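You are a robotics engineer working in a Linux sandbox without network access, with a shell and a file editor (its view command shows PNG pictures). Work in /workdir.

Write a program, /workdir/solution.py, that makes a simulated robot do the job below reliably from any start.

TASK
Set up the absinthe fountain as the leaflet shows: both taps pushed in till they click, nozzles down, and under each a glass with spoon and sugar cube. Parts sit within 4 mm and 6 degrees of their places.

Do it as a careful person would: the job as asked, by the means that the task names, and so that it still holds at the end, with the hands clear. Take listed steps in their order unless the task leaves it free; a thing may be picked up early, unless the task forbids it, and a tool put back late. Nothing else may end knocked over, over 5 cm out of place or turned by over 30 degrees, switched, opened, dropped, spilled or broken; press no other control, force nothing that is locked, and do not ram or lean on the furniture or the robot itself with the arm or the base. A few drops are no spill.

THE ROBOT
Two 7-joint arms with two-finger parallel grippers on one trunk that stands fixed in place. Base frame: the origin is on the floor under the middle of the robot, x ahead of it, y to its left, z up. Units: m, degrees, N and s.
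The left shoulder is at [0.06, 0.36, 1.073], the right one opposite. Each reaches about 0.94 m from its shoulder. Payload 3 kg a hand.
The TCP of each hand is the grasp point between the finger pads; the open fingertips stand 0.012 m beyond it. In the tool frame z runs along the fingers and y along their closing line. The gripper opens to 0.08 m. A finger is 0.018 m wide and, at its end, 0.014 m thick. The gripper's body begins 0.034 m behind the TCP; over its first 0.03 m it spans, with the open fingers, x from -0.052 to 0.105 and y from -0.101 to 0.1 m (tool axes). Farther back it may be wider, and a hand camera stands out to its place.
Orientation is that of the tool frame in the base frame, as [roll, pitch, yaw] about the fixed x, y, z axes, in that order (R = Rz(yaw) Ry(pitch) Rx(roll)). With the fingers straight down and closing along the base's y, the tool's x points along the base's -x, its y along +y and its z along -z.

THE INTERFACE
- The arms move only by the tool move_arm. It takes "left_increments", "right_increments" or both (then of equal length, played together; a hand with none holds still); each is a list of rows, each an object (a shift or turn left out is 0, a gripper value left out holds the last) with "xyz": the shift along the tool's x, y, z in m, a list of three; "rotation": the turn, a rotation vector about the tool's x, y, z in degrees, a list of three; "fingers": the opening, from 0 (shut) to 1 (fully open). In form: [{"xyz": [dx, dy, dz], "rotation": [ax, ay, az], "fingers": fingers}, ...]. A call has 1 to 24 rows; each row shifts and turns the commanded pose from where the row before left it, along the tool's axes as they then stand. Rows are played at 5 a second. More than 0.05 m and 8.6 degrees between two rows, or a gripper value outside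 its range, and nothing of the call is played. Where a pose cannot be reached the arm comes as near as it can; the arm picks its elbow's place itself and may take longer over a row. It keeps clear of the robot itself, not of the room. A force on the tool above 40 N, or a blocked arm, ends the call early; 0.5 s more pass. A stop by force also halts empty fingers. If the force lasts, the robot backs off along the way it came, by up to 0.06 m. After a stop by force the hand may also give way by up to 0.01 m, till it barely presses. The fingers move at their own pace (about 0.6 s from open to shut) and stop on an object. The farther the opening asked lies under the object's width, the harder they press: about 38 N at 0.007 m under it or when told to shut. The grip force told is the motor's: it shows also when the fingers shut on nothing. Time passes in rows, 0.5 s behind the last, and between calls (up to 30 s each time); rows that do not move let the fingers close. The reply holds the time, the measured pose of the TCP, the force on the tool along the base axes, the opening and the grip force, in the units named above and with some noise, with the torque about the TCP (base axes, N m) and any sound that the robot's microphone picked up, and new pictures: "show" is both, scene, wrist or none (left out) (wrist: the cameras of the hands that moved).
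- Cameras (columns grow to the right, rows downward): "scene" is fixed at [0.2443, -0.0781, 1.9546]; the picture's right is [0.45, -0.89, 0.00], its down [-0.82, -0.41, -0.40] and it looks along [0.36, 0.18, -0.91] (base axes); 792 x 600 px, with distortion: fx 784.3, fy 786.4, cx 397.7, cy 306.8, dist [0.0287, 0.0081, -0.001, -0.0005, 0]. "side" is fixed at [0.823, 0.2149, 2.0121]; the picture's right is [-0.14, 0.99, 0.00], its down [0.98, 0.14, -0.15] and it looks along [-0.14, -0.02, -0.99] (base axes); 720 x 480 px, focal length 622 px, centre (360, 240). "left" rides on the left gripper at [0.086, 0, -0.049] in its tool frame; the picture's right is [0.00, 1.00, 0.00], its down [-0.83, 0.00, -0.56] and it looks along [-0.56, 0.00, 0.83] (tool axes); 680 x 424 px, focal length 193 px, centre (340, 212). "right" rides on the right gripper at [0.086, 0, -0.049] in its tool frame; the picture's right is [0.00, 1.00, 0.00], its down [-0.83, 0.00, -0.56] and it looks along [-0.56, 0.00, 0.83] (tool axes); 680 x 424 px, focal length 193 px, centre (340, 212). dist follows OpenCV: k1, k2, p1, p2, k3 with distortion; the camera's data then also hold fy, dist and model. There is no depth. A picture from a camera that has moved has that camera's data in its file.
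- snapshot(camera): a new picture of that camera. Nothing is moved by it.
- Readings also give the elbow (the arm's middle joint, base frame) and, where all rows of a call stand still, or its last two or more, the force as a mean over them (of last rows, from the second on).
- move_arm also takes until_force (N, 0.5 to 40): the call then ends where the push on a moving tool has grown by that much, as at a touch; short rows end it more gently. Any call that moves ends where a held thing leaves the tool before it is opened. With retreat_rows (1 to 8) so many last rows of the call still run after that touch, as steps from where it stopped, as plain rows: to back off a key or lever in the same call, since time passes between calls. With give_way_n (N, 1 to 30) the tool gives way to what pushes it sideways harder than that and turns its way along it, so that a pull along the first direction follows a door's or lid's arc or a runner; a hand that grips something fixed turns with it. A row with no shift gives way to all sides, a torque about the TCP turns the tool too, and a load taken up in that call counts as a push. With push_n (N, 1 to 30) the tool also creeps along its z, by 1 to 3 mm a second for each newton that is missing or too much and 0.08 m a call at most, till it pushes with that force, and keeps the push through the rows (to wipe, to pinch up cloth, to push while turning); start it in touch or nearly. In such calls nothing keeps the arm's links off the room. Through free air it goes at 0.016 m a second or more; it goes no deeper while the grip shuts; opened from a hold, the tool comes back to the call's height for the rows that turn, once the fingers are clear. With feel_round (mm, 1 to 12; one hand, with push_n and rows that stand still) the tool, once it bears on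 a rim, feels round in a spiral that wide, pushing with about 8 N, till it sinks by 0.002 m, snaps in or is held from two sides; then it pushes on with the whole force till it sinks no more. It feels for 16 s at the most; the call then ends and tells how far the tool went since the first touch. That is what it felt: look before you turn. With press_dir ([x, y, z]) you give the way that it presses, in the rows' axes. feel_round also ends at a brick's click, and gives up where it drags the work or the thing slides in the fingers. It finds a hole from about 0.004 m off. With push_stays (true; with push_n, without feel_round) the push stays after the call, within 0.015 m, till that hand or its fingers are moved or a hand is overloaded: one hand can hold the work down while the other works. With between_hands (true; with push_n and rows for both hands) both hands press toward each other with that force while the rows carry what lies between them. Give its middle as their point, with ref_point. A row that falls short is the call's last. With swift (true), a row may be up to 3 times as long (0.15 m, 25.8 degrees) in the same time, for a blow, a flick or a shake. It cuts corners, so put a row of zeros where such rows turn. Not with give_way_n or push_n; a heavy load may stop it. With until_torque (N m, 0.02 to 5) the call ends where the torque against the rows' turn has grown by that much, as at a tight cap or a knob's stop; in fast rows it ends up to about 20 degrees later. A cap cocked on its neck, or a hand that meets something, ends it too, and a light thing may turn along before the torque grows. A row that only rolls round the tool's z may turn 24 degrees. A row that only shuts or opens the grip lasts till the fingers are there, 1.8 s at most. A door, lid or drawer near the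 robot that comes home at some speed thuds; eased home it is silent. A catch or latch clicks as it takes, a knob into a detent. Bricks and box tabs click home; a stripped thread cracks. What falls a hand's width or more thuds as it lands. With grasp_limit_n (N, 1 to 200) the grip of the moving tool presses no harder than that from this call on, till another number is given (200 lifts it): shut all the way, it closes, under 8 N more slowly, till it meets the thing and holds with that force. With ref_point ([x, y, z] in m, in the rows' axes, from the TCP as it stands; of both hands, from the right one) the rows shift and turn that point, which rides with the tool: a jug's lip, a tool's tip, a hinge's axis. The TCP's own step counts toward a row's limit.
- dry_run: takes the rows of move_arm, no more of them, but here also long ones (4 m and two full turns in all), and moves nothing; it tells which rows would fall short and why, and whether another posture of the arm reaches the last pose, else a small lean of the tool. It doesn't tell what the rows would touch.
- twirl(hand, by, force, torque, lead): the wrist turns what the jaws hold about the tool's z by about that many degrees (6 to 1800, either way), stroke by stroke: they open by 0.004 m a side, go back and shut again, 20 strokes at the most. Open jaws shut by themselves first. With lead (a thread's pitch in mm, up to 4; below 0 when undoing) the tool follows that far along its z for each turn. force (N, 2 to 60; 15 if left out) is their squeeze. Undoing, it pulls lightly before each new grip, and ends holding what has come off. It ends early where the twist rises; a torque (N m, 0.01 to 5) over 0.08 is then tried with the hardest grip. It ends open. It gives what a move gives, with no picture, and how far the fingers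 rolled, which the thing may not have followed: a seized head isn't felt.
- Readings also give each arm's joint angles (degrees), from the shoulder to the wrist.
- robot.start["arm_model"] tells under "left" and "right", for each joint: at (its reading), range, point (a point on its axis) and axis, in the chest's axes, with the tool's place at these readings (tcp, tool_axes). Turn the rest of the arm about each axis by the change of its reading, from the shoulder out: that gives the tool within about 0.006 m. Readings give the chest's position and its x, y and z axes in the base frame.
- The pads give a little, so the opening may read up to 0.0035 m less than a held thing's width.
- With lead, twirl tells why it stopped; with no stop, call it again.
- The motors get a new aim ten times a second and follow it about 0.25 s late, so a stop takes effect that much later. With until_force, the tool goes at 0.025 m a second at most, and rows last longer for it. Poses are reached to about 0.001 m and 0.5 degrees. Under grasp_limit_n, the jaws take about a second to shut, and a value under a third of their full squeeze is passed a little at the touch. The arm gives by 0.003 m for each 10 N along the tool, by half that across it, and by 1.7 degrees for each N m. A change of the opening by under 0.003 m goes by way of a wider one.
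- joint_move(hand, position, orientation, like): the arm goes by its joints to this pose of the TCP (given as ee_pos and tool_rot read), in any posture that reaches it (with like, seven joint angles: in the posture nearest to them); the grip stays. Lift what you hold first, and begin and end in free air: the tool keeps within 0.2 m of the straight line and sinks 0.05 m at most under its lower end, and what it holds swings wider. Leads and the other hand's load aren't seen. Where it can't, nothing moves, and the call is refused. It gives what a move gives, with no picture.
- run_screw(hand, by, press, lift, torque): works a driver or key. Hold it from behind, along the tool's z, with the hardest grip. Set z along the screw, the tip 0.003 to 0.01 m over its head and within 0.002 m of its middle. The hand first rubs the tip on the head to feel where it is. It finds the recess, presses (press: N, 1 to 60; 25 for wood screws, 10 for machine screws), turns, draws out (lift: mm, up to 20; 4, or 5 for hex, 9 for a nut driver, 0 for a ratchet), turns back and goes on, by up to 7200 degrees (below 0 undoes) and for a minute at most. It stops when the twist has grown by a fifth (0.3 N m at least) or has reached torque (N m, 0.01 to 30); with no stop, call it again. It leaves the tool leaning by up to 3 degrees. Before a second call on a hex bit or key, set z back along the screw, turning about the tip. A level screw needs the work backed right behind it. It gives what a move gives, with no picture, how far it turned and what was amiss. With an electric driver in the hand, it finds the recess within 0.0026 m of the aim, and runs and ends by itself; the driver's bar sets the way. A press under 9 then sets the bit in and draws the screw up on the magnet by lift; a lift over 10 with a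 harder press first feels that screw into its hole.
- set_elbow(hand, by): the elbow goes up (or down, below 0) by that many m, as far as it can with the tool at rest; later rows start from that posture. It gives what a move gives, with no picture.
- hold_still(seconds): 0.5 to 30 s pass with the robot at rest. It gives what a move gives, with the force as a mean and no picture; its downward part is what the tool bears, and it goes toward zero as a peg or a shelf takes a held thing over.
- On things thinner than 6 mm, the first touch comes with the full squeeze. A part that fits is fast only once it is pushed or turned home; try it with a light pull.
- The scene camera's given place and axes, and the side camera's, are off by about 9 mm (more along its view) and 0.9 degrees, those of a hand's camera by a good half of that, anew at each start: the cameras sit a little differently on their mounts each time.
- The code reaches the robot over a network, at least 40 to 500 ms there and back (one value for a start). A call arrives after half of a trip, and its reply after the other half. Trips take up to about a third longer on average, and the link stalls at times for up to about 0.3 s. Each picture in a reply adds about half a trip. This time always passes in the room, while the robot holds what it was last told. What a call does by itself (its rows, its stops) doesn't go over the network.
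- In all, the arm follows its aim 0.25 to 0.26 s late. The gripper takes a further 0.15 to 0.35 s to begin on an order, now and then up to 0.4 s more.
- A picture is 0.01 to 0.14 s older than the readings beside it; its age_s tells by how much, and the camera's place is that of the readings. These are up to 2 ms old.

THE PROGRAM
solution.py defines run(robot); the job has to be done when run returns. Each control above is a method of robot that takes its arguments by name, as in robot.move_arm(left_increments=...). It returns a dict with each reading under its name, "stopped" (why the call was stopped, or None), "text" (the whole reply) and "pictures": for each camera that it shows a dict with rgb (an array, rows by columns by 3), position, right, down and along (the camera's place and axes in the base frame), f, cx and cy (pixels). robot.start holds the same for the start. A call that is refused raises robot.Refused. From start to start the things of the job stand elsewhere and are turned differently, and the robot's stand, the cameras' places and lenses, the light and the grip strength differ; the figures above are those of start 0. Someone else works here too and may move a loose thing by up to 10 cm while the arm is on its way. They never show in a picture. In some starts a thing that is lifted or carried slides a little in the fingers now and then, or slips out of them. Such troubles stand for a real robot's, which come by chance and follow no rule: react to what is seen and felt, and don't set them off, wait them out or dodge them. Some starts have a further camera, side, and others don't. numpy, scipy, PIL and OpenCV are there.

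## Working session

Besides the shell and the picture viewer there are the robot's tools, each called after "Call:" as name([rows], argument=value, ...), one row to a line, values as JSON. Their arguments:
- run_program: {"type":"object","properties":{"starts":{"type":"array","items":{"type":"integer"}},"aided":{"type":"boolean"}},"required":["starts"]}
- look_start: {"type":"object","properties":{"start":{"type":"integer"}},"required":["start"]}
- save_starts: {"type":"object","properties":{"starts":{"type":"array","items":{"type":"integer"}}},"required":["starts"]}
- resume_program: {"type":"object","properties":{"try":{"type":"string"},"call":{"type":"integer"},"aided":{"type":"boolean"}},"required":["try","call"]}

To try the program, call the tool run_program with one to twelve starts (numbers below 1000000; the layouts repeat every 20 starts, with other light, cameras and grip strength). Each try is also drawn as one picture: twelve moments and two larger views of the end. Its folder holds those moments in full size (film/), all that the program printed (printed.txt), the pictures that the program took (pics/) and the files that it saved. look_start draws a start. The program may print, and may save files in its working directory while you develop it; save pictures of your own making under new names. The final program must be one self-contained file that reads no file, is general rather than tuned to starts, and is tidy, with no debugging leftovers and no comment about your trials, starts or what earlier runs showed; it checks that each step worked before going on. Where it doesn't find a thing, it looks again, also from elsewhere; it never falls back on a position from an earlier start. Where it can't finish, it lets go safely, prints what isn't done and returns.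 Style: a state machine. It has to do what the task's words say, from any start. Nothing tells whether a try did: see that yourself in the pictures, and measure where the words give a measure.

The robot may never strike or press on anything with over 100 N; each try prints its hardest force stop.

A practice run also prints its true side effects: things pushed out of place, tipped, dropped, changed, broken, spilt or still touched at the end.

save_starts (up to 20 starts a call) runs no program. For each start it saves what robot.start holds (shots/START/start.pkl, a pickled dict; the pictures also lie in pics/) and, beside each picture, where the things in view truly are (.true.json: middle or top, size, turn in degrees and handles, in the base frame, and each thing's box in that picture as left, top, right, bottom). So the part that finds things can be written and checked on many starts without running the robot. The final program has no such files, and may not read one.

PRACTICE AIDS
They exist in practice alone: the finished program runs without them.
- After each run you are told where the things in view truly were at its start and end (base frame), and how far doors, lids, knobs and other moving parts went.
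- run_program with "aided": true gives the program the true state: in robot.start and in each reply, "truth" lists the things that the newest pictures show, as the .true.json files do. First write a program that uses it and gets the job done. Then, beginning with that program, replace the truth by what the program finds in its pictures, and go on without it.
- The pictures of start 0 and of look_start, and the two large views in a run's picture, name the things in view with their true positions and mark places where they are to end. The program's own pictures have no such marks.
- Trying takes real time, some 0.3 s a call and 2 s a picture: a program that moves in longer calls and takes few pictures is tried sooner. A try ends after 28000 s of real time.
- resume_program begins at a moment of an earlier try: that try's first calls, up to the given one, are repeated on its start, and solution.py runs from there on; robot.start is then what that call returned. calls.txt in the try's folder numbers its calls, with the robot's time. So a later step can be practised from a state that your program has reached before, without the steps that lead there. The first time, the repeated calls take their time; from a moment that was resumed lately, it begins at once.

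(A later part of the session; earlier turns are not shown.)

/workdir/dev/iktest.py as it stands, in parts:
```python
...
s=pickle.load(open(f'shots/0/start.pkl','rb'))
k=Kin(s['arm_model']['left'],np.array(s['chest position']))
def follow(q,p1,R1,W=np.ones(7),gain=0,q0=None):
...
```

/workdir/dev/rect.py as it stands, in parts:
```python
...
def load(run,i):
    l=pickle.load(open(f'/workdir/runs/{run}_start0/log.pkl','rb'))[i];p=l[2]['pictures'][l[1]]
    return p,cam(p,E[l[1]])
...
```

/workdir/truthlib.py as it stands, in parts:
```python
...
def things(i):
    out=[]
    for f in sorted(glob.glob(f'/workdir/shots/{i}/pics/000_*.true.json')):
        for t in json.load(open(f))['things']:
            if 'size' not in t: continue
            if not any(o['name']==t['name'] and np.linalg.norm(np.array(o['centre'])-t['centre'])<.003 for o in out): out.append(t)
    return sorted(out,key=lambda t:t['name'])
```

View /tmp/a.png

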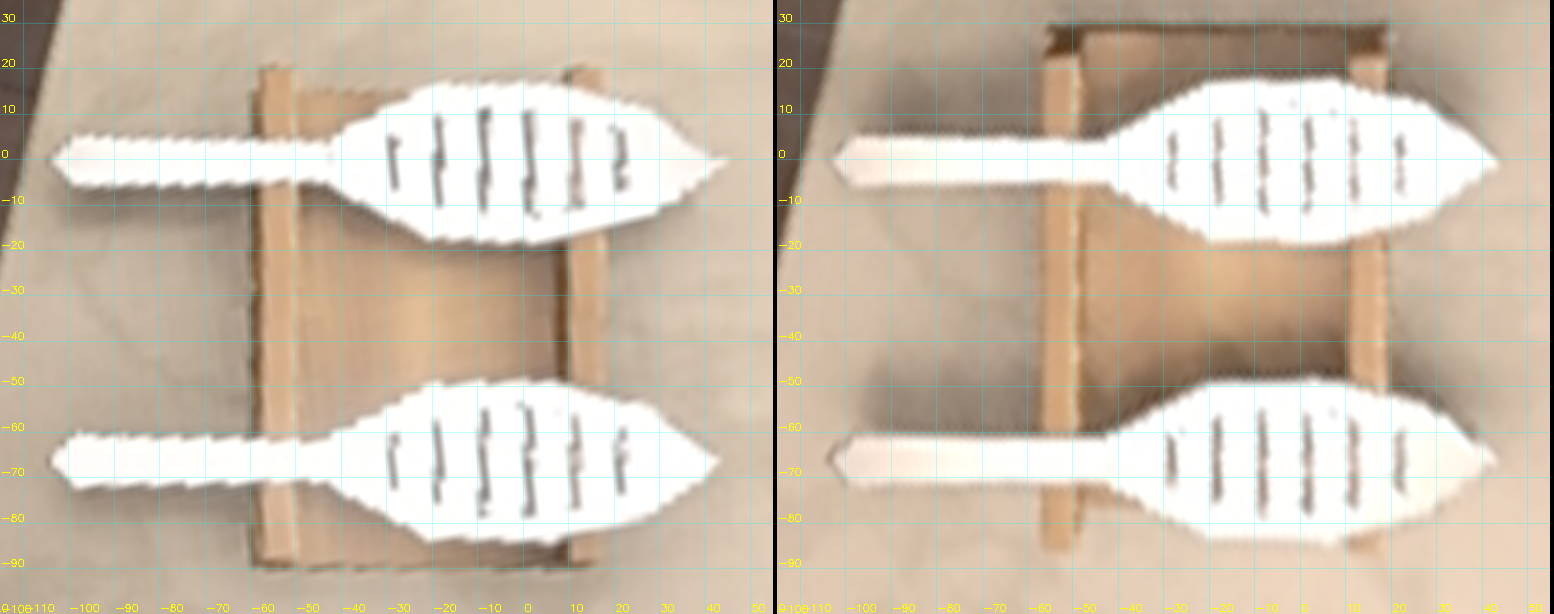

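```bash
mkdir -p /workdir/src; cd /workdir; cat > src/a_head.py <<'E'
"""Set up the absinthe fountain as its leaflet shows.

The hand cameras are calibrated on a short survey of the table, and the parts
are found by fitting their outlines to the pictures. A state machine then takes
them in the leaflet's order: plan, look, grip, carry, seat, let go, check.
Lengths are in metres, except for the shapes of the parts, which are in mm.
"""
import itertools
from dataclasses import dataclass, field

import cv2
import numpy as np
from scipy import ndimage, signal
from scipy.optimize import least_squares
from scipy.spatial import ConvexHull
from scipy.spatial.transform import Rotation

MM = 1e-3
HANDS = ("left", "right")


# ---------------------------------------------------------------- poses

def pose(position=(0, 0, 0), turn=(0, 0, 0)):
    """A 4 x 4 pose from a position and a rotation vector in degrees."""
    result = np.eye(4)
    result[:3, :3] = Rotation.from_rotvec(turn, degrees=True).as_matrix()
    result[:3, 3] = position
    return result


def upright(position, yaw=0.0):
    return pose(position, (0, 0, yaw))


def tool_pose(position, azimuth=0.0, lean=0.0, flipped=False):
    """Fingers down, leaning toward the azimuth; the camera trails unless flipped."""
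    down = np.diag([1.0, -1, -1, 1] if flipped else [-1.0, 1, -1, 1])
    return upright(position, azimuth) @ pose(turn=(0, -lean, 0)) @ down


def shifted(frame, shift):
    result = frame.copy()
    result[..., :3, 3] += shift
    return result


def raised(frame, height):
    return shifted(frame, (0, 0, height))


def inverse(frame):
    return np.linalg.inv(frame)


def carry(frame, points):
    return points @ frame[:3, :3].T + frame[:3, 3]


def unit(vectors):
    return vectors / np.maximum(np.linalg.norm(vectors, axis=-1, keepdims=True), 1e-12)


def wrap(angle, period=360.0):
    return (angle + period / 2) % period - period / 2


def yaw_of(frame):
    return np.degrees(np.arctan2(frame[1, 0], frame[0, 0]))


def tilt_of(frame):
    return np.degrees(np.arccos(np.clip(frame[2, 2], -1, 1)))


def turn_between(first, second):
    """The rotation vector (degrees, base axes) that takes one pose to another."""
    return Rotation.from_matrix(second[:3, :3] @ first[:3, :3].T).as_rotvec(degrees=True)


def gap(first, second):
    """Distance and angle between two poses."""
    return np.linalg.norm(second[:3, 3] - first[:3, 3]), np.linalg.norm(turn_between(first, second))


def nudged(frame, shift, turn):
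    """A pose shifted along the base axes and turned about its own origin."""
    result = pose(frame[:3, 3] + shift, turn)
    result[:3, :3] = result[:3, :3] @ frame[:3, :3]
    return result


def between(first, second, count):
    """Evenly spaced poses after the first, up to the second."""
    shift, turn = second[:3, 3] - first[:3, 3], turn_between(first, second)
    return [nudged(first, shift * k / count, turn * k / count) for k in range(1, count + 1)]


E
cat > src/b_parts.py <<'E'
# ---------------------------------------------------------------- shapes of the parts

def lathe(profile, x=0.0, sides=40):
    """Corners of a solid turned about a vertical axis, from (radius, height) pairs."""
    angles = np.linspace(0, 2 * np.pi, sides, endpoint=False)
    return np.array([(x + r * np.cos(a), r * np.sin(a), z) for r, z in profile for a in angles])


def spindle(profile, z=0.0, sides=24):
    """The same about a level axis along x, from (radius, x) pairs."""
    return lathe(profile, sides=sides)[:, [2, 1, 0]] + (0, 0, z)


def block(layers, x=0.0, y=0.0, corner=0.0):
    """Corners of a stack of rectangles, from (half length, half width, height) layers."""
    arc = np.linspace(0, np.pi / 2, 9 if corner else 1)
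    return np.array([(x + sx * (a - corner + corner * np.cos(t)), y + sy * (b - corner + corner * np.sin(t)), z)
                     for a, b, z in layers for t in arc for sx in (-1, 1) for sy in (-1, 1)])


def plate(outline, thickness):
    """Corners of a flat piece that is symmetric about the x axis."""
    return np.array([(x, side * y, z) for x, y in outline for side in (-1, 1) for z in (0, thickness)])


class Piece:
    """A convex piece with sample points along its edges.

    Its weight says how well those edges show; with none it only hides what is behind it.
    """

    def __init__(self, corners, weight=1.0, hides=True):
        corners = np.unique(corners.round(6), axis=0) * MM
        hull = ConvexHull(corners)
        self.corners, self.hides = corners, hides
        self.planes = np.unique(hull.equations.round(6), axis=0)
        self.middle = corners.mean(0)
        self.reach = np.linalg.norm(corners - self.middle, axis=1).max()
        rows = []
        for face, k in itertools.product(range(len(hull.simplices)), range(3)):
            other = hull.neighbors[face, k]
            normals = hull.equations[[face, other], :3]
            if other < face or normals[0] @ normals[1] > 0.9999 or not weight:
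                continue
            start, end = corners[np.delete(hull.simplices[face], k)]
            length = np.linalg.norm(end - start)
            count = int(np.ceil(length / (1.6 * MM)))
            for share in (np.arange(count) + 0.5) / count:
                rows.append(np.r_[start + share * (end - start), (end - start) / count, normals.ravel(), weight])
        self.samples = np.array(rows).reshape(-1, 13)

    def covers(self, points, eye, margin):
        """Which of the points lie behind this piece, grown by the margin, for an eye."""
        sight = unit(points - eye)
        near = np.linalg.norm(np.cross(sight, self.middle - eye), axis=1) < self.reach + margin
        outside = points[near] @ self.planes[:, :3].T + self.planes[:, 3] - margin
        slope = (eye - points[near]) @ self.planes[:, :3].T
        crossing = -outside / np.where(np.abs(slope) < 1e-9, 1e-9, slope)
        enter = np.where(slope < 0, crossing, 0).max(1, initial=0)
        leave = np.where(slope >= 0, crossing, 1).min(1, initial=1)
        near[near] = enter < leave
        return near


def hoop(radius, z, x=0.0, weight=1.0):
    """Edge samples of a level circle that shows from every side."""
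    count = int(2 * np.pi * radius / 1.6)
    points = lathe([(radius, z)], x, count) * MM
    steps = (np.roll(points, -1, 0) - np.roll(points, 1, 0)) / 2
    return np.c_[points, steps, np.tile((0, 0, 1, 0, 0, -1, weight), (count, 1))]


@dataclass
class Kind:
    """What all parts of one kind share.

    period:  the turn after which it looks the same (0 for a round part)
    stands:  the height of its origin over the table as it is laid out
    level:   the height of the level edges by which it is searched for
    marks:   (tint, point) pairs that also help the search
    bulk:    (x, half length, half width, corner radius, bottom, top) prisms to keep clear of
    """
    name: str
    pieces: list
    period: float
    level: float
    bulk: list
    hoops: list = field(default_factory=list)
    marks: list = field(default_factory=list)
    stands: float = 0.0

    def __post_init__(self):
        self.samples = np.vstack([piece.samples for piece in self.pieces] + self.hoops)
        self.corners = np.vstack([piece.corners for piece in self.pieces])
        self.middle = (self.corners.min(0) + self.corners.max(0)) / 2
        self.reach = np.linalg.norm(self.corners - self.middle, axis=1).max()

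    def covers(self, points, eye, margin):
        hidden = np.zeros(len(points), bool)
        for piece in self.pieces:
            if piece.hides:
                hidden[~hidden] = piece.covers(points[~hidden], eye, margin)
        return hidden

    def outline(self, eye):
        """Points, steps along the edge and weights of the edges that an eye sees."""
        points, first, second = self.samples[:, :3], self.samples[:, 6:9], self.samples[:, 9:12]
        faces_first = np.einsum("ij,ij->i", eye - points, first) > 0
        faces_second = np.einsum("ij,ij->i", eye - points, second) > 0
        rim = faces_first != faces_second
        crease = faces_first & faces_second & (np.einsum("ij,ij->i", first, second) < 0.65)
        shown = np.flatnonzero(rim | crease)
        shown = shown[~self.covers(points[shown], eye, -0.3 * MM)]
        return points[shown], self.samples[shown, 3:6], self.samples[shown, 12] * np.where(rim[shown], 1, 0.5)


def column(radius, bottom, top, x=0.0):
    return x, radius, radius, radius, bottom, top


RING = 98.0         # from the middle of the base to a glass, and to the nozzle above it
SOCKET_HEIGHT = 57.0
SOCKET_MOUTH = 66.0

BASE = Kind(
    "base",
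    [Piece(block([(145, 65, 0), (145, 65, 16)], corner=40), 0.4),
     Piece(block([(11.5, 7, 16), (11.5, 7, 35), (9, 4.5, 40)]))],
    period=180, level=16, bulk=[(0, 145, 65, 40, 0, 18), (0, 12, 7, 0, 16, 40)],
    hoops=[hoop(radius, 18, x) for radius in (30.5, 34) for x in (-RING, RING)],
    marks=[("green", (x, y, 16)) for x in (-120, -45, 45, 120) for y in (-45, 45)])
STEM = Kind(
    "stem",
    [Piece(lathe([(27, 0), (18, 28), (9, 37)])), Piece(lathe([(9, 37), (8.5, 111)])),
     Piece(lathe([(9, 70), (12, 77), (9, 84)])), Piece(lathe([(8.5, 111), (20, 122), (20, 125)])),
     Piece(block([(11, 6.5, 125), (11, 6.5, 142), (9.5, 5, 145)]), 2)],
    period=180, level=125,
    bulk=[column(27, 0, 35), column(12, 35, 112), column(20, 112, 125), (0, 11, 7, 0, 125, 145)],
    marks=[("brass", (0, 0, 137))])
GLOBE = Kind(
    "globe",
    [Piece(lathe([(26, 0), (21, 24)]), 0.5),
     Piece(lathe([(21, 24), (44, 37), (50, 46), (50, 90), (44, 104), (27, 123)]), 0.4, hides=False),
     Piece(lathe([(29, 125), (29, 135)]))]
    + [Piece(spindle([(9, side * 50), (9, side * SOCKET_MOUTH)], SOCKET_HEIGHT), 2) for side in (-1, 1)],
    period=180, level=135,
    bulk=[column(26, 0, 26), column(42, 26, 36), column(50, 36, 102), column(41, 102, 115), column(30, 115, 135),
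          (0, SOCKET_MOUTH, 9, 0, 48, 66)],
    marks=[("brass", (side * 58, 0, SOCKET_HEIGHT)) for side in (-1, 1)])
BASKET = Kind(
    "basket",
    [Piece(lathe([(19, 0), (24, 7), (24, 65)])), Piece(lathe([(28.5, 65), (28.5, 77)]))],
    period=0, level=77, bulk=[column(24, 0, 65), column(29, 65, 77)], hoops=[hoop(22.5, 77)],
    marks=[("pale", (x, y, 40)) for x, y in ((-12, 0), (12, 0), (0, -12), (0, 12))])
LID = Kind(
    "lid",
    [Piece(lathe([(20, 0), (21, 7)]), 0.5), Piece(lathe([(30, 7), (30, 10), (18, 16), (4, 19)])),
     Piece(lathe([(4, 19), (4, 26)])), Piece(lathe([(5, 26), (8.5, 29), (8.5, 38), (4.5, 43)]), 2)],
    period=0, level=10, bulk=[column(21, 0, 7), column(30, 7, 14), column(18, 14, 19), column(9, 19, 43)],
    marks=[("brass", (0, 0, 34))])
GLASS = Kind(
    "glass",
    [Piece(lathe([(27, 0), (27, 3)]), hides=False), Piece(lathe([(15, 50), (28.5, 94)]), 0.4),
     Piece(lathe([(12, 24), (19, 30), (19, 42), (15, 50)]), 0.2),
     Piece(lathe([(30, 95), (30, 99)]), hides=False)],
    period=0, level=99,
    bulk=[column(27, 0, 5), column(20, 5, 62), column(25, 62, 80), column(30, 80, 99)], hoops=[hoop(27, 99)],
    marks=[("green", point) for point in lathe([(28.5, 97)], sides=16)])
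SPOON = Kind(
    "spoon",
    [Piece(plate([(44, 0), (26, 12.5), (6, 17.5), (-20, 17), (-42, 4)], 2)),
     Piece(plate([(-30, 4), (-99, 5), (-104, 0)], 2))],
    period=360, level=2, stands=17, bulk=[(0, 44, 18, 17, 0, 2), (-72, 32, 5, 0, 0, 2)],
    marks=[("pale", (x, 0, 2)) for x in (-80, -55, -23, -3, 17)])
CUBE = Kind(
    "cube", [Piece(block([(8, 8, 0), (8, 8, 16)]))],
    period=90, level=16, bulk=[(0, 8, 8, 0, 0, 16)], marks=[("pale", (0, 0, 12))])
TAP = Kind(
    "tap",
    [Piece(lathe([(7.5, -10), (7.5, 9), (6, 11)], sides=24)),
     Piece(block([(3, 5, 11), (3, 12, 20), (3, 12, 29)]), 1.5),
     Piece(spindle([(8.1, 7), (8.1, 31.5)], sides=6)),
     Piece(spindle([(4.6, 31.5), (4.6, 40.5), (3, 43.5)])),
     Piece(lathe([(4, -30), (4, -10)], sides=24))],
    period=360, level=4, stands=36,
    bulk=[column(8, -10, 11), (0, 3, 12, 0, 11, 29), (19, 12.5, 7, 0, -8, 8), (37, 6.5, 5, 0, -5, 5),
          column(4, -30, -10)],
    marks=[("brass", (x, 0, 0)) for x in (0, 12, 24, 36)])
TAP_BLOCK = Kind(
    "tap block", [Piece(block([(85, 32, 0), (85, 32, 26)]))],
    period=180, level=26, bulk=[(0, 85, 32, 0, 0, 26)],
    marks=[("wood", (x, y, 26)) for x in (-75, -20, 20, 75) for y in (-22, 22)])
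SPOON_REST = Kind(
    "spoon rest",
    [Piece(block([(55, 40, 0), (55, 40, 4)]))] + [Piece(block([(55, 4, 4), (55, 4, 17)], y=y)) for y in (-34, 34)],
    period=180, level=17, bulk=[(0, 55, 40, 0, 0, 17)],
    marks=[("wood", (x, y, 10)) for x in (-8, 8) for y in (-34, -15, 15, 34)])
DISH = Kind(
    "dish", [Piece(block([(62.5, 32.5, 0), (62.5, 32.5, 9)], corner=10), hides=False)],
    period=180, level=9, bulk=[(0, 63, 33, 10, 0, 9)],
    marks=[("dark", (x, y, 5)) for x in (-45, 0, 45) for y in (-18, 18)])

FINGER = Kind(
    "finger",
    [Piece(block([(9, 7, -9), (9, 7, 12)], y=7), 0),
     Piece(np.vstack([block([(9, 6, -5)], y=9), block([(11, 9, -34)], y=18)]), 0)],
    period=360, level=0, bulk=[])


@dataclass(eq=False)
class Part:
    kind: Kind
    frame: np.ndarray
    placed: bool = False

    @property
    def position(self):
        return self.frame[:3, 3]


E
cat > src/c_vision.py <<'E'
# ---------------------------------------------------------------- seeing

CAMERA_MOUNT = np.array([[0, -0.8272, -0.5619, 0.0861],
                         [1, 0, 0, 0],
                         [0, -0.5619, 0.8272, -0.0495],
                         [0, 0, 0, 1]])
CAMERA_MOUNT[:3, :3] = Rotation.from_matrix(CAMERA_MOUNT[:3, :3]).as_matrix()


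def sample(image, pixels):
    """Bilinear samples of an image at an array of (column, row) positions."""
    flat = pixels.reshape(-1, 2).astype(np.float32)
    padded = np.pad(flat, ((0, -len(flat) % 256 + 256), (0, 0))).reshape(-1, 256, 2)
    values = cv2.remap(image, padded, None, cv2.INTER_LINEAR, borderMode=cv2.BORDER_REPLICATE)
    return values.reshape(-1, *image.shape[2:])[:len(flat)].reshape(pixels.shape[:-1] + image.shape[2:])


class View:
    """One picture of a hand camera, with the place of the camera and of the hand."""

    def __init__(self, hand, picture, opening, correction):
        self.hand, self.rgb, self.opening = hand, picture["rgb"], opening
        self.focal = picture["f"]
        self.centre = np.array([picture["cx"], picture["cy"]]) - 0.5
        self.nominal = pose(picture["position"])
        axes = np.transpose([picture["right"], picture["down"], picture["along"]])
        self.nominal[:3, :3] = Rotation.from_matrix(axes).as_matrix()
        self.tool = self.nominal @ inverse(CAMERA_MOUNT)
        self.frame = self.nominal @ correction
        self.colour = np.log(cv2.GaussianBlur(self.rgb.astype(np.float32), (0, 0), 0.6) + 25)
        shade = self.colour.mean(2, keepdims=True)
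        stressed = shade + 2 * (self.colour - shade)
        self.slopes = [cv2.Sobel(stressed, cv2.CV_32F, *order, scale=0.125) for order in ((1, 0), (0, 1))]

    @property
    def eye(self):
        return self.frame[:3, 3]

    def project(self, points):
        """Pixels of points, and whether they lie in the picture."""
        local = (points - self.eye) @ self.frame[:3, :3]
        pixels = self.centre + self.focal * local[..., :2] / np.maximum(local[..., 2:], 1e-3)
        limit = np.array(self.rgb.shape[1::-1]) - 4
        return pixels, (local[..., 2] > 0.01) & (pixels > 3).all(-1) & (pixels < limit).all(-1)

    def rays(self, pixels):
        local = np.c_[(pixels - self.centre) / self.focal, np.ones(len(pixels))]
        return unit(local @ self.frame[:3, :3].T)

    def fingers(self):
        return [Part(FINGER, self.tool @ upright((0, 0, 0), yaw) @ pose((0, self.opening / 2, 0))) for yaw in (0, 180)]

    def hidden(self, points, others):
        """Which points are behind other parts, the fingers or the gripper's body."""
        local = carry(inverse(self.tool), points)
        eye = carry(inverse(self.tool), self.eye)
        hidden = (local[:, 2] - eye[2]) < 0.17 * (eye[0] - local[:, 0])
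        sight = unit(points - self.eye)
        for part in self.fingers() + list(others):
            middle = carry(part.frame, part.kind.middle) - self.eye
            near = ~hidden & (np.linalg.norm(np.cross(sight, middle), axis=1) < part.kind.reach + 2 * MM)
            if near.any():
                back = inverse(part.frame)
                margin = 1.2 * MM if part.kind is FINGER else 0.3 * MM
                hidden[near] = part.kind.covers(carry(back, points[near]), carry(back, self.eye), margin)
        return hidden

    def edge_strength(self, pixels, normals):
        """The change of colour across an edge with these normals, less that along it."""
        gx, gy = (sample(slope, pixels) for slope in self.slopes)
        nx, ny = normals[..., :1], normals[..., 1:]
        across = np.sqrt(((gx * nx + gy * ny) ** 2).mean(-1))
        along = np.sqrt(((gx * ny - gy * nx) ** 2).mean(-1))
        return np.maximum(across - along, 0)


class Edges:
    """The outline of a part in some views, and the edges of the pictures on both sides of it."""

    STEP = 0.5

    def __init__(self, kind, frame, views, others, span):
        self.offsets = np.arange(-span, span + self.STEP / 2, self.STEP)
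        found = [self.in_view(kind, frame, view, others) for view in views]
        self.strength, self.motion, self.weights = (np.concatenate(column) for column in zip(*found))
        self.votes = self.strength / (self.strength + 0.04)

    def in_view(self, kind, frame, view, others):
        points, steps, weights = kind.outline(carry(inverse(frame), view.eye))
        points, steps = carry(frame, points), steps @ frame[:3, :3].T
        pixels, inside = view.project(points)
        along = view.project(points + steps)[0] - pixels
        lengths = np.linalg.norm(along, axis=1)
        keep = np.flatnonzero(inside)
        stride = max(1, int(1.5 / np.median(lengths[keep]))) if len(keep) else 1
        keep = keep[::stride]
        keep = keep[~view.hidden(points[keep], others)]
        points, pixels = points[keep], pixels[keep]
        normals = unit(along[keep])[:, ::-1] * (1, -1)
        strength = view.edge_strength(pixels[:, None] + self.offsets[:, None] * normals[:, None], normals[:, None])
        depth = (points - view.eye) @ view.frame[:3, 2]
        slant = np.einsum("ij,ij->i", normals, pixels - view.centre)
        by_shift = (np.c_[view.focal * normals, -slant] / depth[:, None]) @ view.frame[:3, :3].T
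        by_turn = np.radians(np.cross(points - frame[:3, 3], by_shift))
        return strength, np.c_[by_shift * MM, by_turn], weights[keep] * np.minimum(lengths[keep], 4) * stride

    def support(self, moves):
        """How well the pictures bear out the outline after each of these moves (mm, degrees)."""
        index = np.rint((moves @ self.motion.T - self.offsets[0]) / self.STEP).astype(int)
        votes = self.votes[np.arange(len(self.votes)), np.clip(index, 0, len(self.offsets) - 1)]
        return np.where((index >= 0) & (index < len(self.offsets)), votes, self.votes.mean()) @ self.weights

    def match(self):
        """From 0 to 1: how much more edge there is on the outline than beside it."""
        on = self.votes[:, np.abs(self.offsets) <= 0.5].max(1)
        beside = self.votes[:, np.abs(self.offsets) >= 2.5].mean(1)
        return (on - beside) @ self.weights / (self.weights.sum() + 15)

    def peaks(self, expected, width):
        """The offset of the likeliest edge at each sample, and the trust in it."""
        middle = self.strength[:, 1:-1]
        tops = (middle >= self.strength[:, :-2]) & (middle > self.strength[:, 2:])
        nearness = np.exp(-0.5 * ((self.offsets[1:-1] - expected[:, None]) / width) ** 2)
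        merit = tops * self.votes[:, 1:-1] * nearness
        rows, best = np.arange(len(merit)), merit.argmax(1)
        before, top, after = (self.strength[rows, best + k] for k in range(3))
        fraction = np.clip(0.5 * (before - after) / np.minimum(before - 2 * top + after, -1e-9), -0.5, 0.5)
        return self.offsets[best + 1] + self.STEP * fraction, merit[rows, best] * self.weights

    def settle(self, freedom, start):
        """The move, as shares of the freedoms, that lays the outline on the nearest edges."""
        motion, shares = self.motion @ freedom.T, start
        for width in (1.5, 1.2, 1.0, 0.8, 0.8):
            offsets, trust = self.peaks(motion @ shares, width)
            information = motion.T @ (trust[:, None] * motion) + 2 * np.eye(len(shares))
            shares = np.linalg.solve(information, motion.T @ (trust * offsets) + 2 * start)
        return shares


def level_freedom(kind, shift, turn):
    """The moves (mm, degrees) open to a part that stands on something level."""
    return np.array([[shift, 0, 0, 0, 0, 0], [0, shift, 0, 0, 0, 0]] + [[0, 0, 0, 0, 0, turn]] * bool(kind.period))


def fit(kind, frame, views, others, freedom, steps=7):
    """Move a part within its freedoms onto the edges; gives its pose and the match."""
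    def moved(frame, shares):
        move = shares @ freedom
        return nudged(frame, move[:3] * MM, move[3:])

    edges = Edges(kind, frame, views, others, 12)
    if edges.weights.sum() < 10:
        return frame, 0.0
    trials = np.array(list(itertools.product(np.linspace(-1, 1, steps), repeat=len(freedom))))
    best = trials[np.argmax(edges.support(trials @ freedom) * (1 - 0.02 * (trials ** 2).sum(1)))]
    frame = moved(frame, best)
    for _ in range(2):
        edges = Edges(kind, frame, views, others, 5)
        if edges.weights.sum() < 10:
            return frame, 0.0
        frame = moved(frame, edges.settle(freedom, np.zeros(len(freedom))))
    return frame, Edges(kind, frame, views, others, 5).match()


E
cat > dev/dv.py <<'E'
import sys,pickle,os
sys.path.insert(0,'/workdir');sys.path.insert(0,'/workdir/dev')
import glob
exec(''.join(open(f).read() for f in sorted(glob.glob('/workdir/src/*.py'))))
np.set_printoptions(precision=2,suppress=True,linewidth=200)
KIND={'fountain base':BASE,'fountain stem':STEM,'fountain globe':GLOBE,'ice basket':BASKET,'fountain lid':LID,'absinthe glass':GLASS,'absinthe spoon':SPOON,'sugar cube':CUBE,'fountain tap':TAP,'tap block':TAP_BLOCK,'spoon rest':SPOON_REST,'sugar dish':DISH}
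def from_truth(t):
    k=KIND[t['name']];c=np.array(t['centre'],float);yaw=t['yaw']
    if k is SPOON: return Part(k,upright([c[0],c[1],t['foot_top_z'][0]],yaw+180)@pose((.030,0,0)))
    if k is TAP: return Part(k,upright([c[0],c[1],t['foot_top_z'][0]+.030],yaw+90)@pose((-.018,0,0)))
    return Part(k,upright([c[0],c[1],t['foot_top_z'][0]],yaw))
def truth_parts(start):
    import truthlib
    return [from_truth(t) for t in truthlib.things(start) if t['name'] in KIND]
def corr(e): return pose(np.array(e[:3])*MM,e[3:])
def draw(view,parts,others=None,box=None,sc=3,focus=None):
    """overlay; picture turned upright"""
    pts=[]
    for p in parts:
        P,_,w=p.kind.outline(carry(inverse(p.frame),view.eye));P=carry(p.frame,P)
        uv,ins=view.project(P);ins&=~view.hidden(P,[o for o in (others or parts) if o is not p]);pts.append(uv[ins])
    if box is None:
        a=np.vstack(pts if focus is None else [pts[focus]])
        if len(a)==0: return np.zeros((10,10,3),np.uint8)
        box=np.r_[np.maximum(a.min(0)-10,0),np.minimum(a.max(0)+10,[680,424])].astype(int)
    if sc<0: sc=-sc/max(box[2]-box[0],box[3]-box[1])
    im=cv2.resize(view.rgb[box[1]:box[3],box[0]:box[2],::-1].copy(),None,fx=sc,fy=sc,interpolation=cv2.INTER_CUBIC)
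    im=(255*(im/255.)**.75).astype(np.uint8)
    for uv in np.vstack(pts):
        q=((uv-box[:2]+.5)*sc-.5)*16;cv2.circle(im,(int(q[0]),int(q[1])),10,(255,0,255),-1,cv2.LINE_AA,4)
    return im[::-1,::-1].copy()
def sheet(ims,W=1500,f='/tmp/a.png'):
    rows=[[]];w=0
    for i in ims:
        if w+i.shape[1]>W and rows[-1]: rows.append([]);w=0
        rows[-1].append(i);w+=i.shape[1]+3
    R=[np.hstack([np.pad(i,((0,max(j.shape[0] for j in r)-i.shape[0]+3),(0,3),(0,0))) for i in r]) for r in rows]
    W=max(r.shape[1] for r in R);cv2.imwrite(f,np.vstack([np.pad(r,((0,0),(0,W-r.shape[1]),(0,0))) for r in R]))
def xviews(run,E):
    L=pickle.load(open(f'/workdir/runs/{run}/log.pkl','rb'))
    return [View(h,r['pictures'][h],r[h+'_grip_width'],corr(E[h])) for t,h,r in L]
E0={'left':[-1.83,1.8,-1.33,-.24,.13,.15],'right':[-3.89,-8.38,-.45,-.06,.28,-.44]}
E6={'left':[-1.93,-1.01,5.65,.14,.39,.07],'right':[-4.02,.57,-1.99,-.25,.14,.17]}
E
python3 - <<'E'
import time;t=time.time()
exec(open('dev/dv.py').read());print('load',time.time()-t)
for st,E in ((0,E0),(6,E6)):
    V=xviews(f'004_start{st}',E);P=truth_parts(st)
    for p in P:
        t=time.time();o=[q for q in P if q is not p]
        f,m=fit(p.kind,p.frame,V,o,np.vstack([level_freedom(p.kind,4,4),[0,0,2,0,0,0]]),5)
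        print(st,p.kind.name,(f[:3,3]-p.position)*1e3,'%.1f m %.2f t %.2f'%(wrap(yaw_of(f)-yaw_of(p.frame)),m,time.time()-t))
E
```

```text
load 5.329541444778442
0 glass [-1.22 -0.58 -0.95] 0.0 m 0.37 t 0.38
0 glass [ 0.05 -1.34  0.43] 0.0 m 0.39 t 0.29
0 spoon [-0.08 -0.5  -0.18] 0.0 m 0.54 t 0.24
0 spoon [-0.21 -0.77  0.08] -0.1 m 0.55 t 0.25
0 base [ 0.47 -0.02 -0.41] 0.5 m 0.39 t 0.79
0 globe [-0.9  -0.84  0.84] 0.2 m 0.39 t 0.45
0 lid [-0.26  0.45  0.43] 0.0 m 0.36 t 0.28
0 stem [-0.44 -0.91  0.25] -3.6 m 0.37 t 0.34
0 tap [-0.02 -0.47 -1.96] -0.7 m 0.36 t 0.27
0 tap [-0.08 -0.47 -1.65] -0.3 m 0.34 t 0.24
0 basket [-0.1  -0.32  0.34] 0.0 m 0.40 t 0.25
0 cube [-0.12 -0.71  0.32] 1.3 m 0.43 t 0.11
0 cube [-0.57 -0.55  0.33] 0.8 m 0.45 t 0.11
0 tap block [ 0.   -0.61  0.23] -0.6 m 0.49 t 0.30
6 glass [0.4  0.09 0.75] 0.0 m 0.35 t 0.27
6 glass [-1.01  0.47  0.08] 0.0 m 0.37 t 0.29
6 spoon [-1.12  1.22  1.19] 0.4 m 0.54 t 0.26
6 spoon [-0.68  2.03  1.16] 0.4 m 0.53 t 0.24
6 base [ 0.02  1.57 -0.78] -0.0 m 0.38 t 1.02
6 globe [-1.18  0.23  1.52] 0.0 m 0.39 t 0.46
6 lid [0.28 1.   0.48] 0.0 m 0.37 t 0.28
6 stem [-0.03  0.53  0.74] -0.8 m 0.43 t 0.33
6 tap [-0.68  0.86 -0.6 ] -0.1 m 0.35 t 0.25
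6 tap [-0.79  0.96 -0.37] 0.4 m 0.38 t 0.26
6 basket [-0.92  1.24  1.4 ] 0.0 m 0.39 t 0.27
6 spoon rest [-0.84  0.71  1.25] 0.4 m 0.33 t 0.36
6 cube [-1.14  1.67  1.73] 1.3 m 0.42 t 0.13
6 cube [-1.19  1.17  1.57] 0.3 m 0.49 t 0.15
6 dish [-0.72  0.31 -1.61] 0.2 m 0.38 t 0.19
6 tap block [-0.66  1.46  1.15] -0.1 m 0.44 t 0.28
```

```bash
cd /workdir; python3 - <<'E'
exec(open('dev/dv.py').read())
V=xviews('006_start0',E0);W=xviews('007_start0',E0);P=truth_parts(0)
by={p.kind.name:p for p in P};tap=max((p for p in P if p.kind is TAP),key=lambda p:p.position[1])
ims=[]
def go(p,vs,o=[]):
    f,m=fit(p.kind,p.frame,vs,o,np.vstack([level_freedom(p.kind,2,3),[0,0,2,0,0,0]]),5)
    print(p.kind.name,(f[:3,3]-p.position)*1e3,'%.1f m %.2f'%(wrap(yaw_of(f)-yaw_of(p.frame)),m))
    for v in vs: ims.append(draw(v,[Part(p.kind,f)],o or None,sc=-370))
go(tap,V[:3],[by['tap block']])
go(by['lid'],[V[5],W[15]])
go(by['basket'],[V[4]])
go(Part(STEM,upright([.762,.231,.756],85)),[V[8],V[10]])
go(Part(GLOBE,upright([.7625,.231,.881],85)),[W[4],W[6]])
go(by['base'],[V[3]])
go(by['glass'] if by['glass'].position[1]>-.1 else P[0],xviews('003_start0',E0)[7:])
sheet(ims)
E
```

```text
tap [0.08 0.08 0.33] -0.6 m 0.35
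lid [-0.91 -0.15  1.37] 0.0 m 0.47
basket [-1.84 -0.04  0.29] 0.0 m 0.47
stem [ 0.6  -0.48  0.43] -0.3 m 0.48
globe [-0.04 -0.18  0.58] -1.3 m 0.30
base [ 0.84 -0.49  0.47] 0.3 m 0.31Traceback (most recent call last):
  File "<stdin>", line 15, in <module>
  File "<string>", line 41, in xviews
KeyError: 'left_grip_width'
```

View /tmp/a.png

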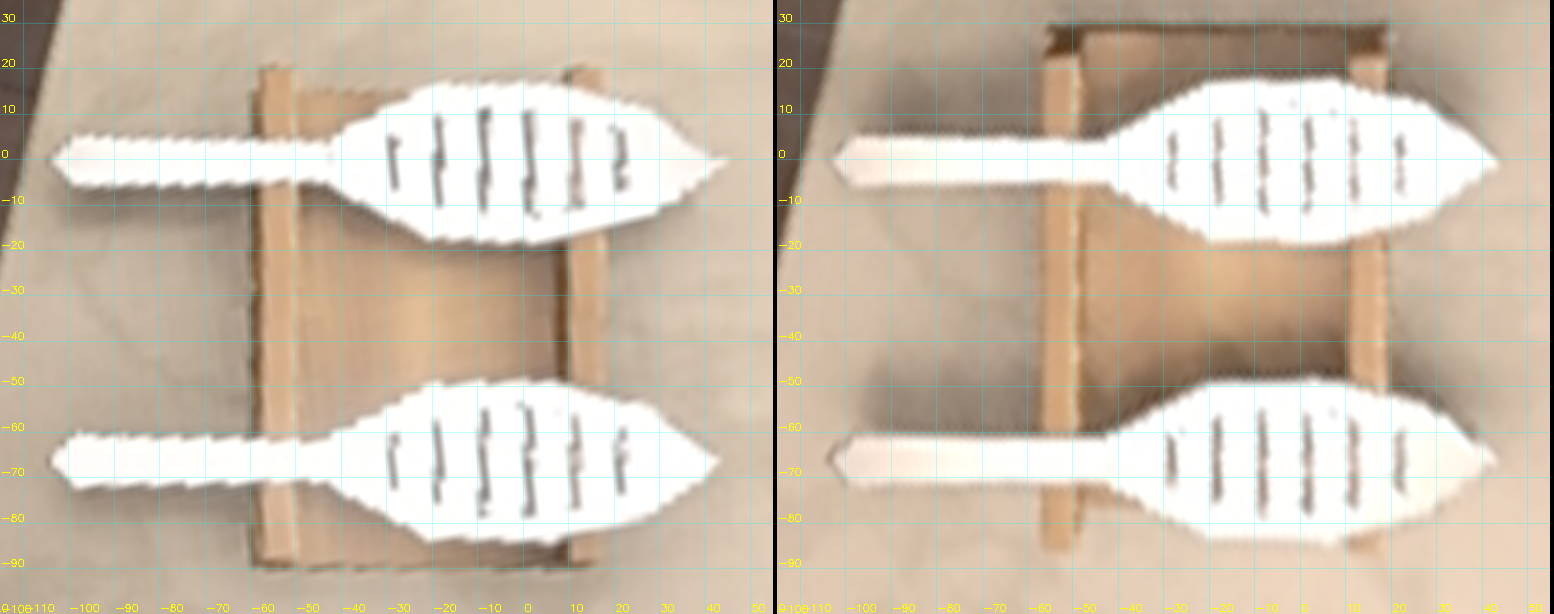

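```bash
cd /workdir; python3 - <<'E'
s=open('src/c_vision.py').read()
old=s[s.index("        self.colour = np.log"):s.index("    @property\n    def eye")]
new='''        self.colour = cv2.GaussianBlur(self.rgb.astype(np.float32), (0, 0), 0.6)
        shade = self.colour.mean(2, keepdims=True)
        stressed = shade + 2 * (self.colour - shade)
        light = cv2.GaussianBlur(shade, (0, 0), 5)[..., None] + 25
        self.slopes = [cv2.Sobel(stressed, cv2.CV_32F, *order, scale=0.125) / light for order in ((1, 0), (0, 1))]

'''
open('src/c_vision.py','w').write(s.replace(old,new))
s=open('dev/dv.py').read().replace("r[h+'_grip_width']","r.get(h+'_grip_width',.08)");open('dev/dv.py','w').write(s)
E
cat > dev/ov1.py <<'E'
exec(open('dev/dv.py').read())
V=xviews('006_start0',E0);W=xviews('007_start0',E0);P=truth_parts(0)
by={p.kind.name:p for p in P};tap=max((p for p in P if p.kind is TAP),key=lambda p:p.position[1])
ims=[]
def go(p,vs,o=[]):
    f,m=fit(p.kind,p.frame,vs,o,np.vstack([level_freedom(p.kind,2,3),[0,0,2,0,0,0]]),5)
    print(p.kind.name,(f[:3,3]-p.position)*1e3,'%.1f m %.2f'%(wrap(yaw_of(f)-yaw_of(p.frame)),m))
    for v in vs: ims.append(draw(v,[Part(p.kind,f)],o or None,sc=-400))
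go(tap,V[:3],[by['tap block']])
go(by['lid'],[V[5],W[15]])
go(by['basket'],[V[4]])
go(Part(STEM,upright([.762,.231,.756],85)),[V[8],V[10]])
go(Part(GLOBE,upright([.7625,.231,.881],85)),[W[4],W[6]])
go(by['base'],[W[3]])
go(P[0],xviews('003_start0',E0)[7:])
sheet(ims)
E
python3 dev/ov1.py
```

```text
tap [0.15 0.05 0.  ] -0.2 m 0.37
lid [-1.02 -0.26  1.65] 0.0 m 0.45
basket [-2.01 -0.03  0.27] 0.0 m 0.46
stem [ 0.47 -0.43  0.46] 0.5 m 0.48
globe [-0.4  -0.18  0.67] -1.2 m 0.30
base [ 0.64 -0.36 -0.92] 0.3 m 0.30
glass [ 0.53 -0.65 -0.66] 0.0 m 0.21
```

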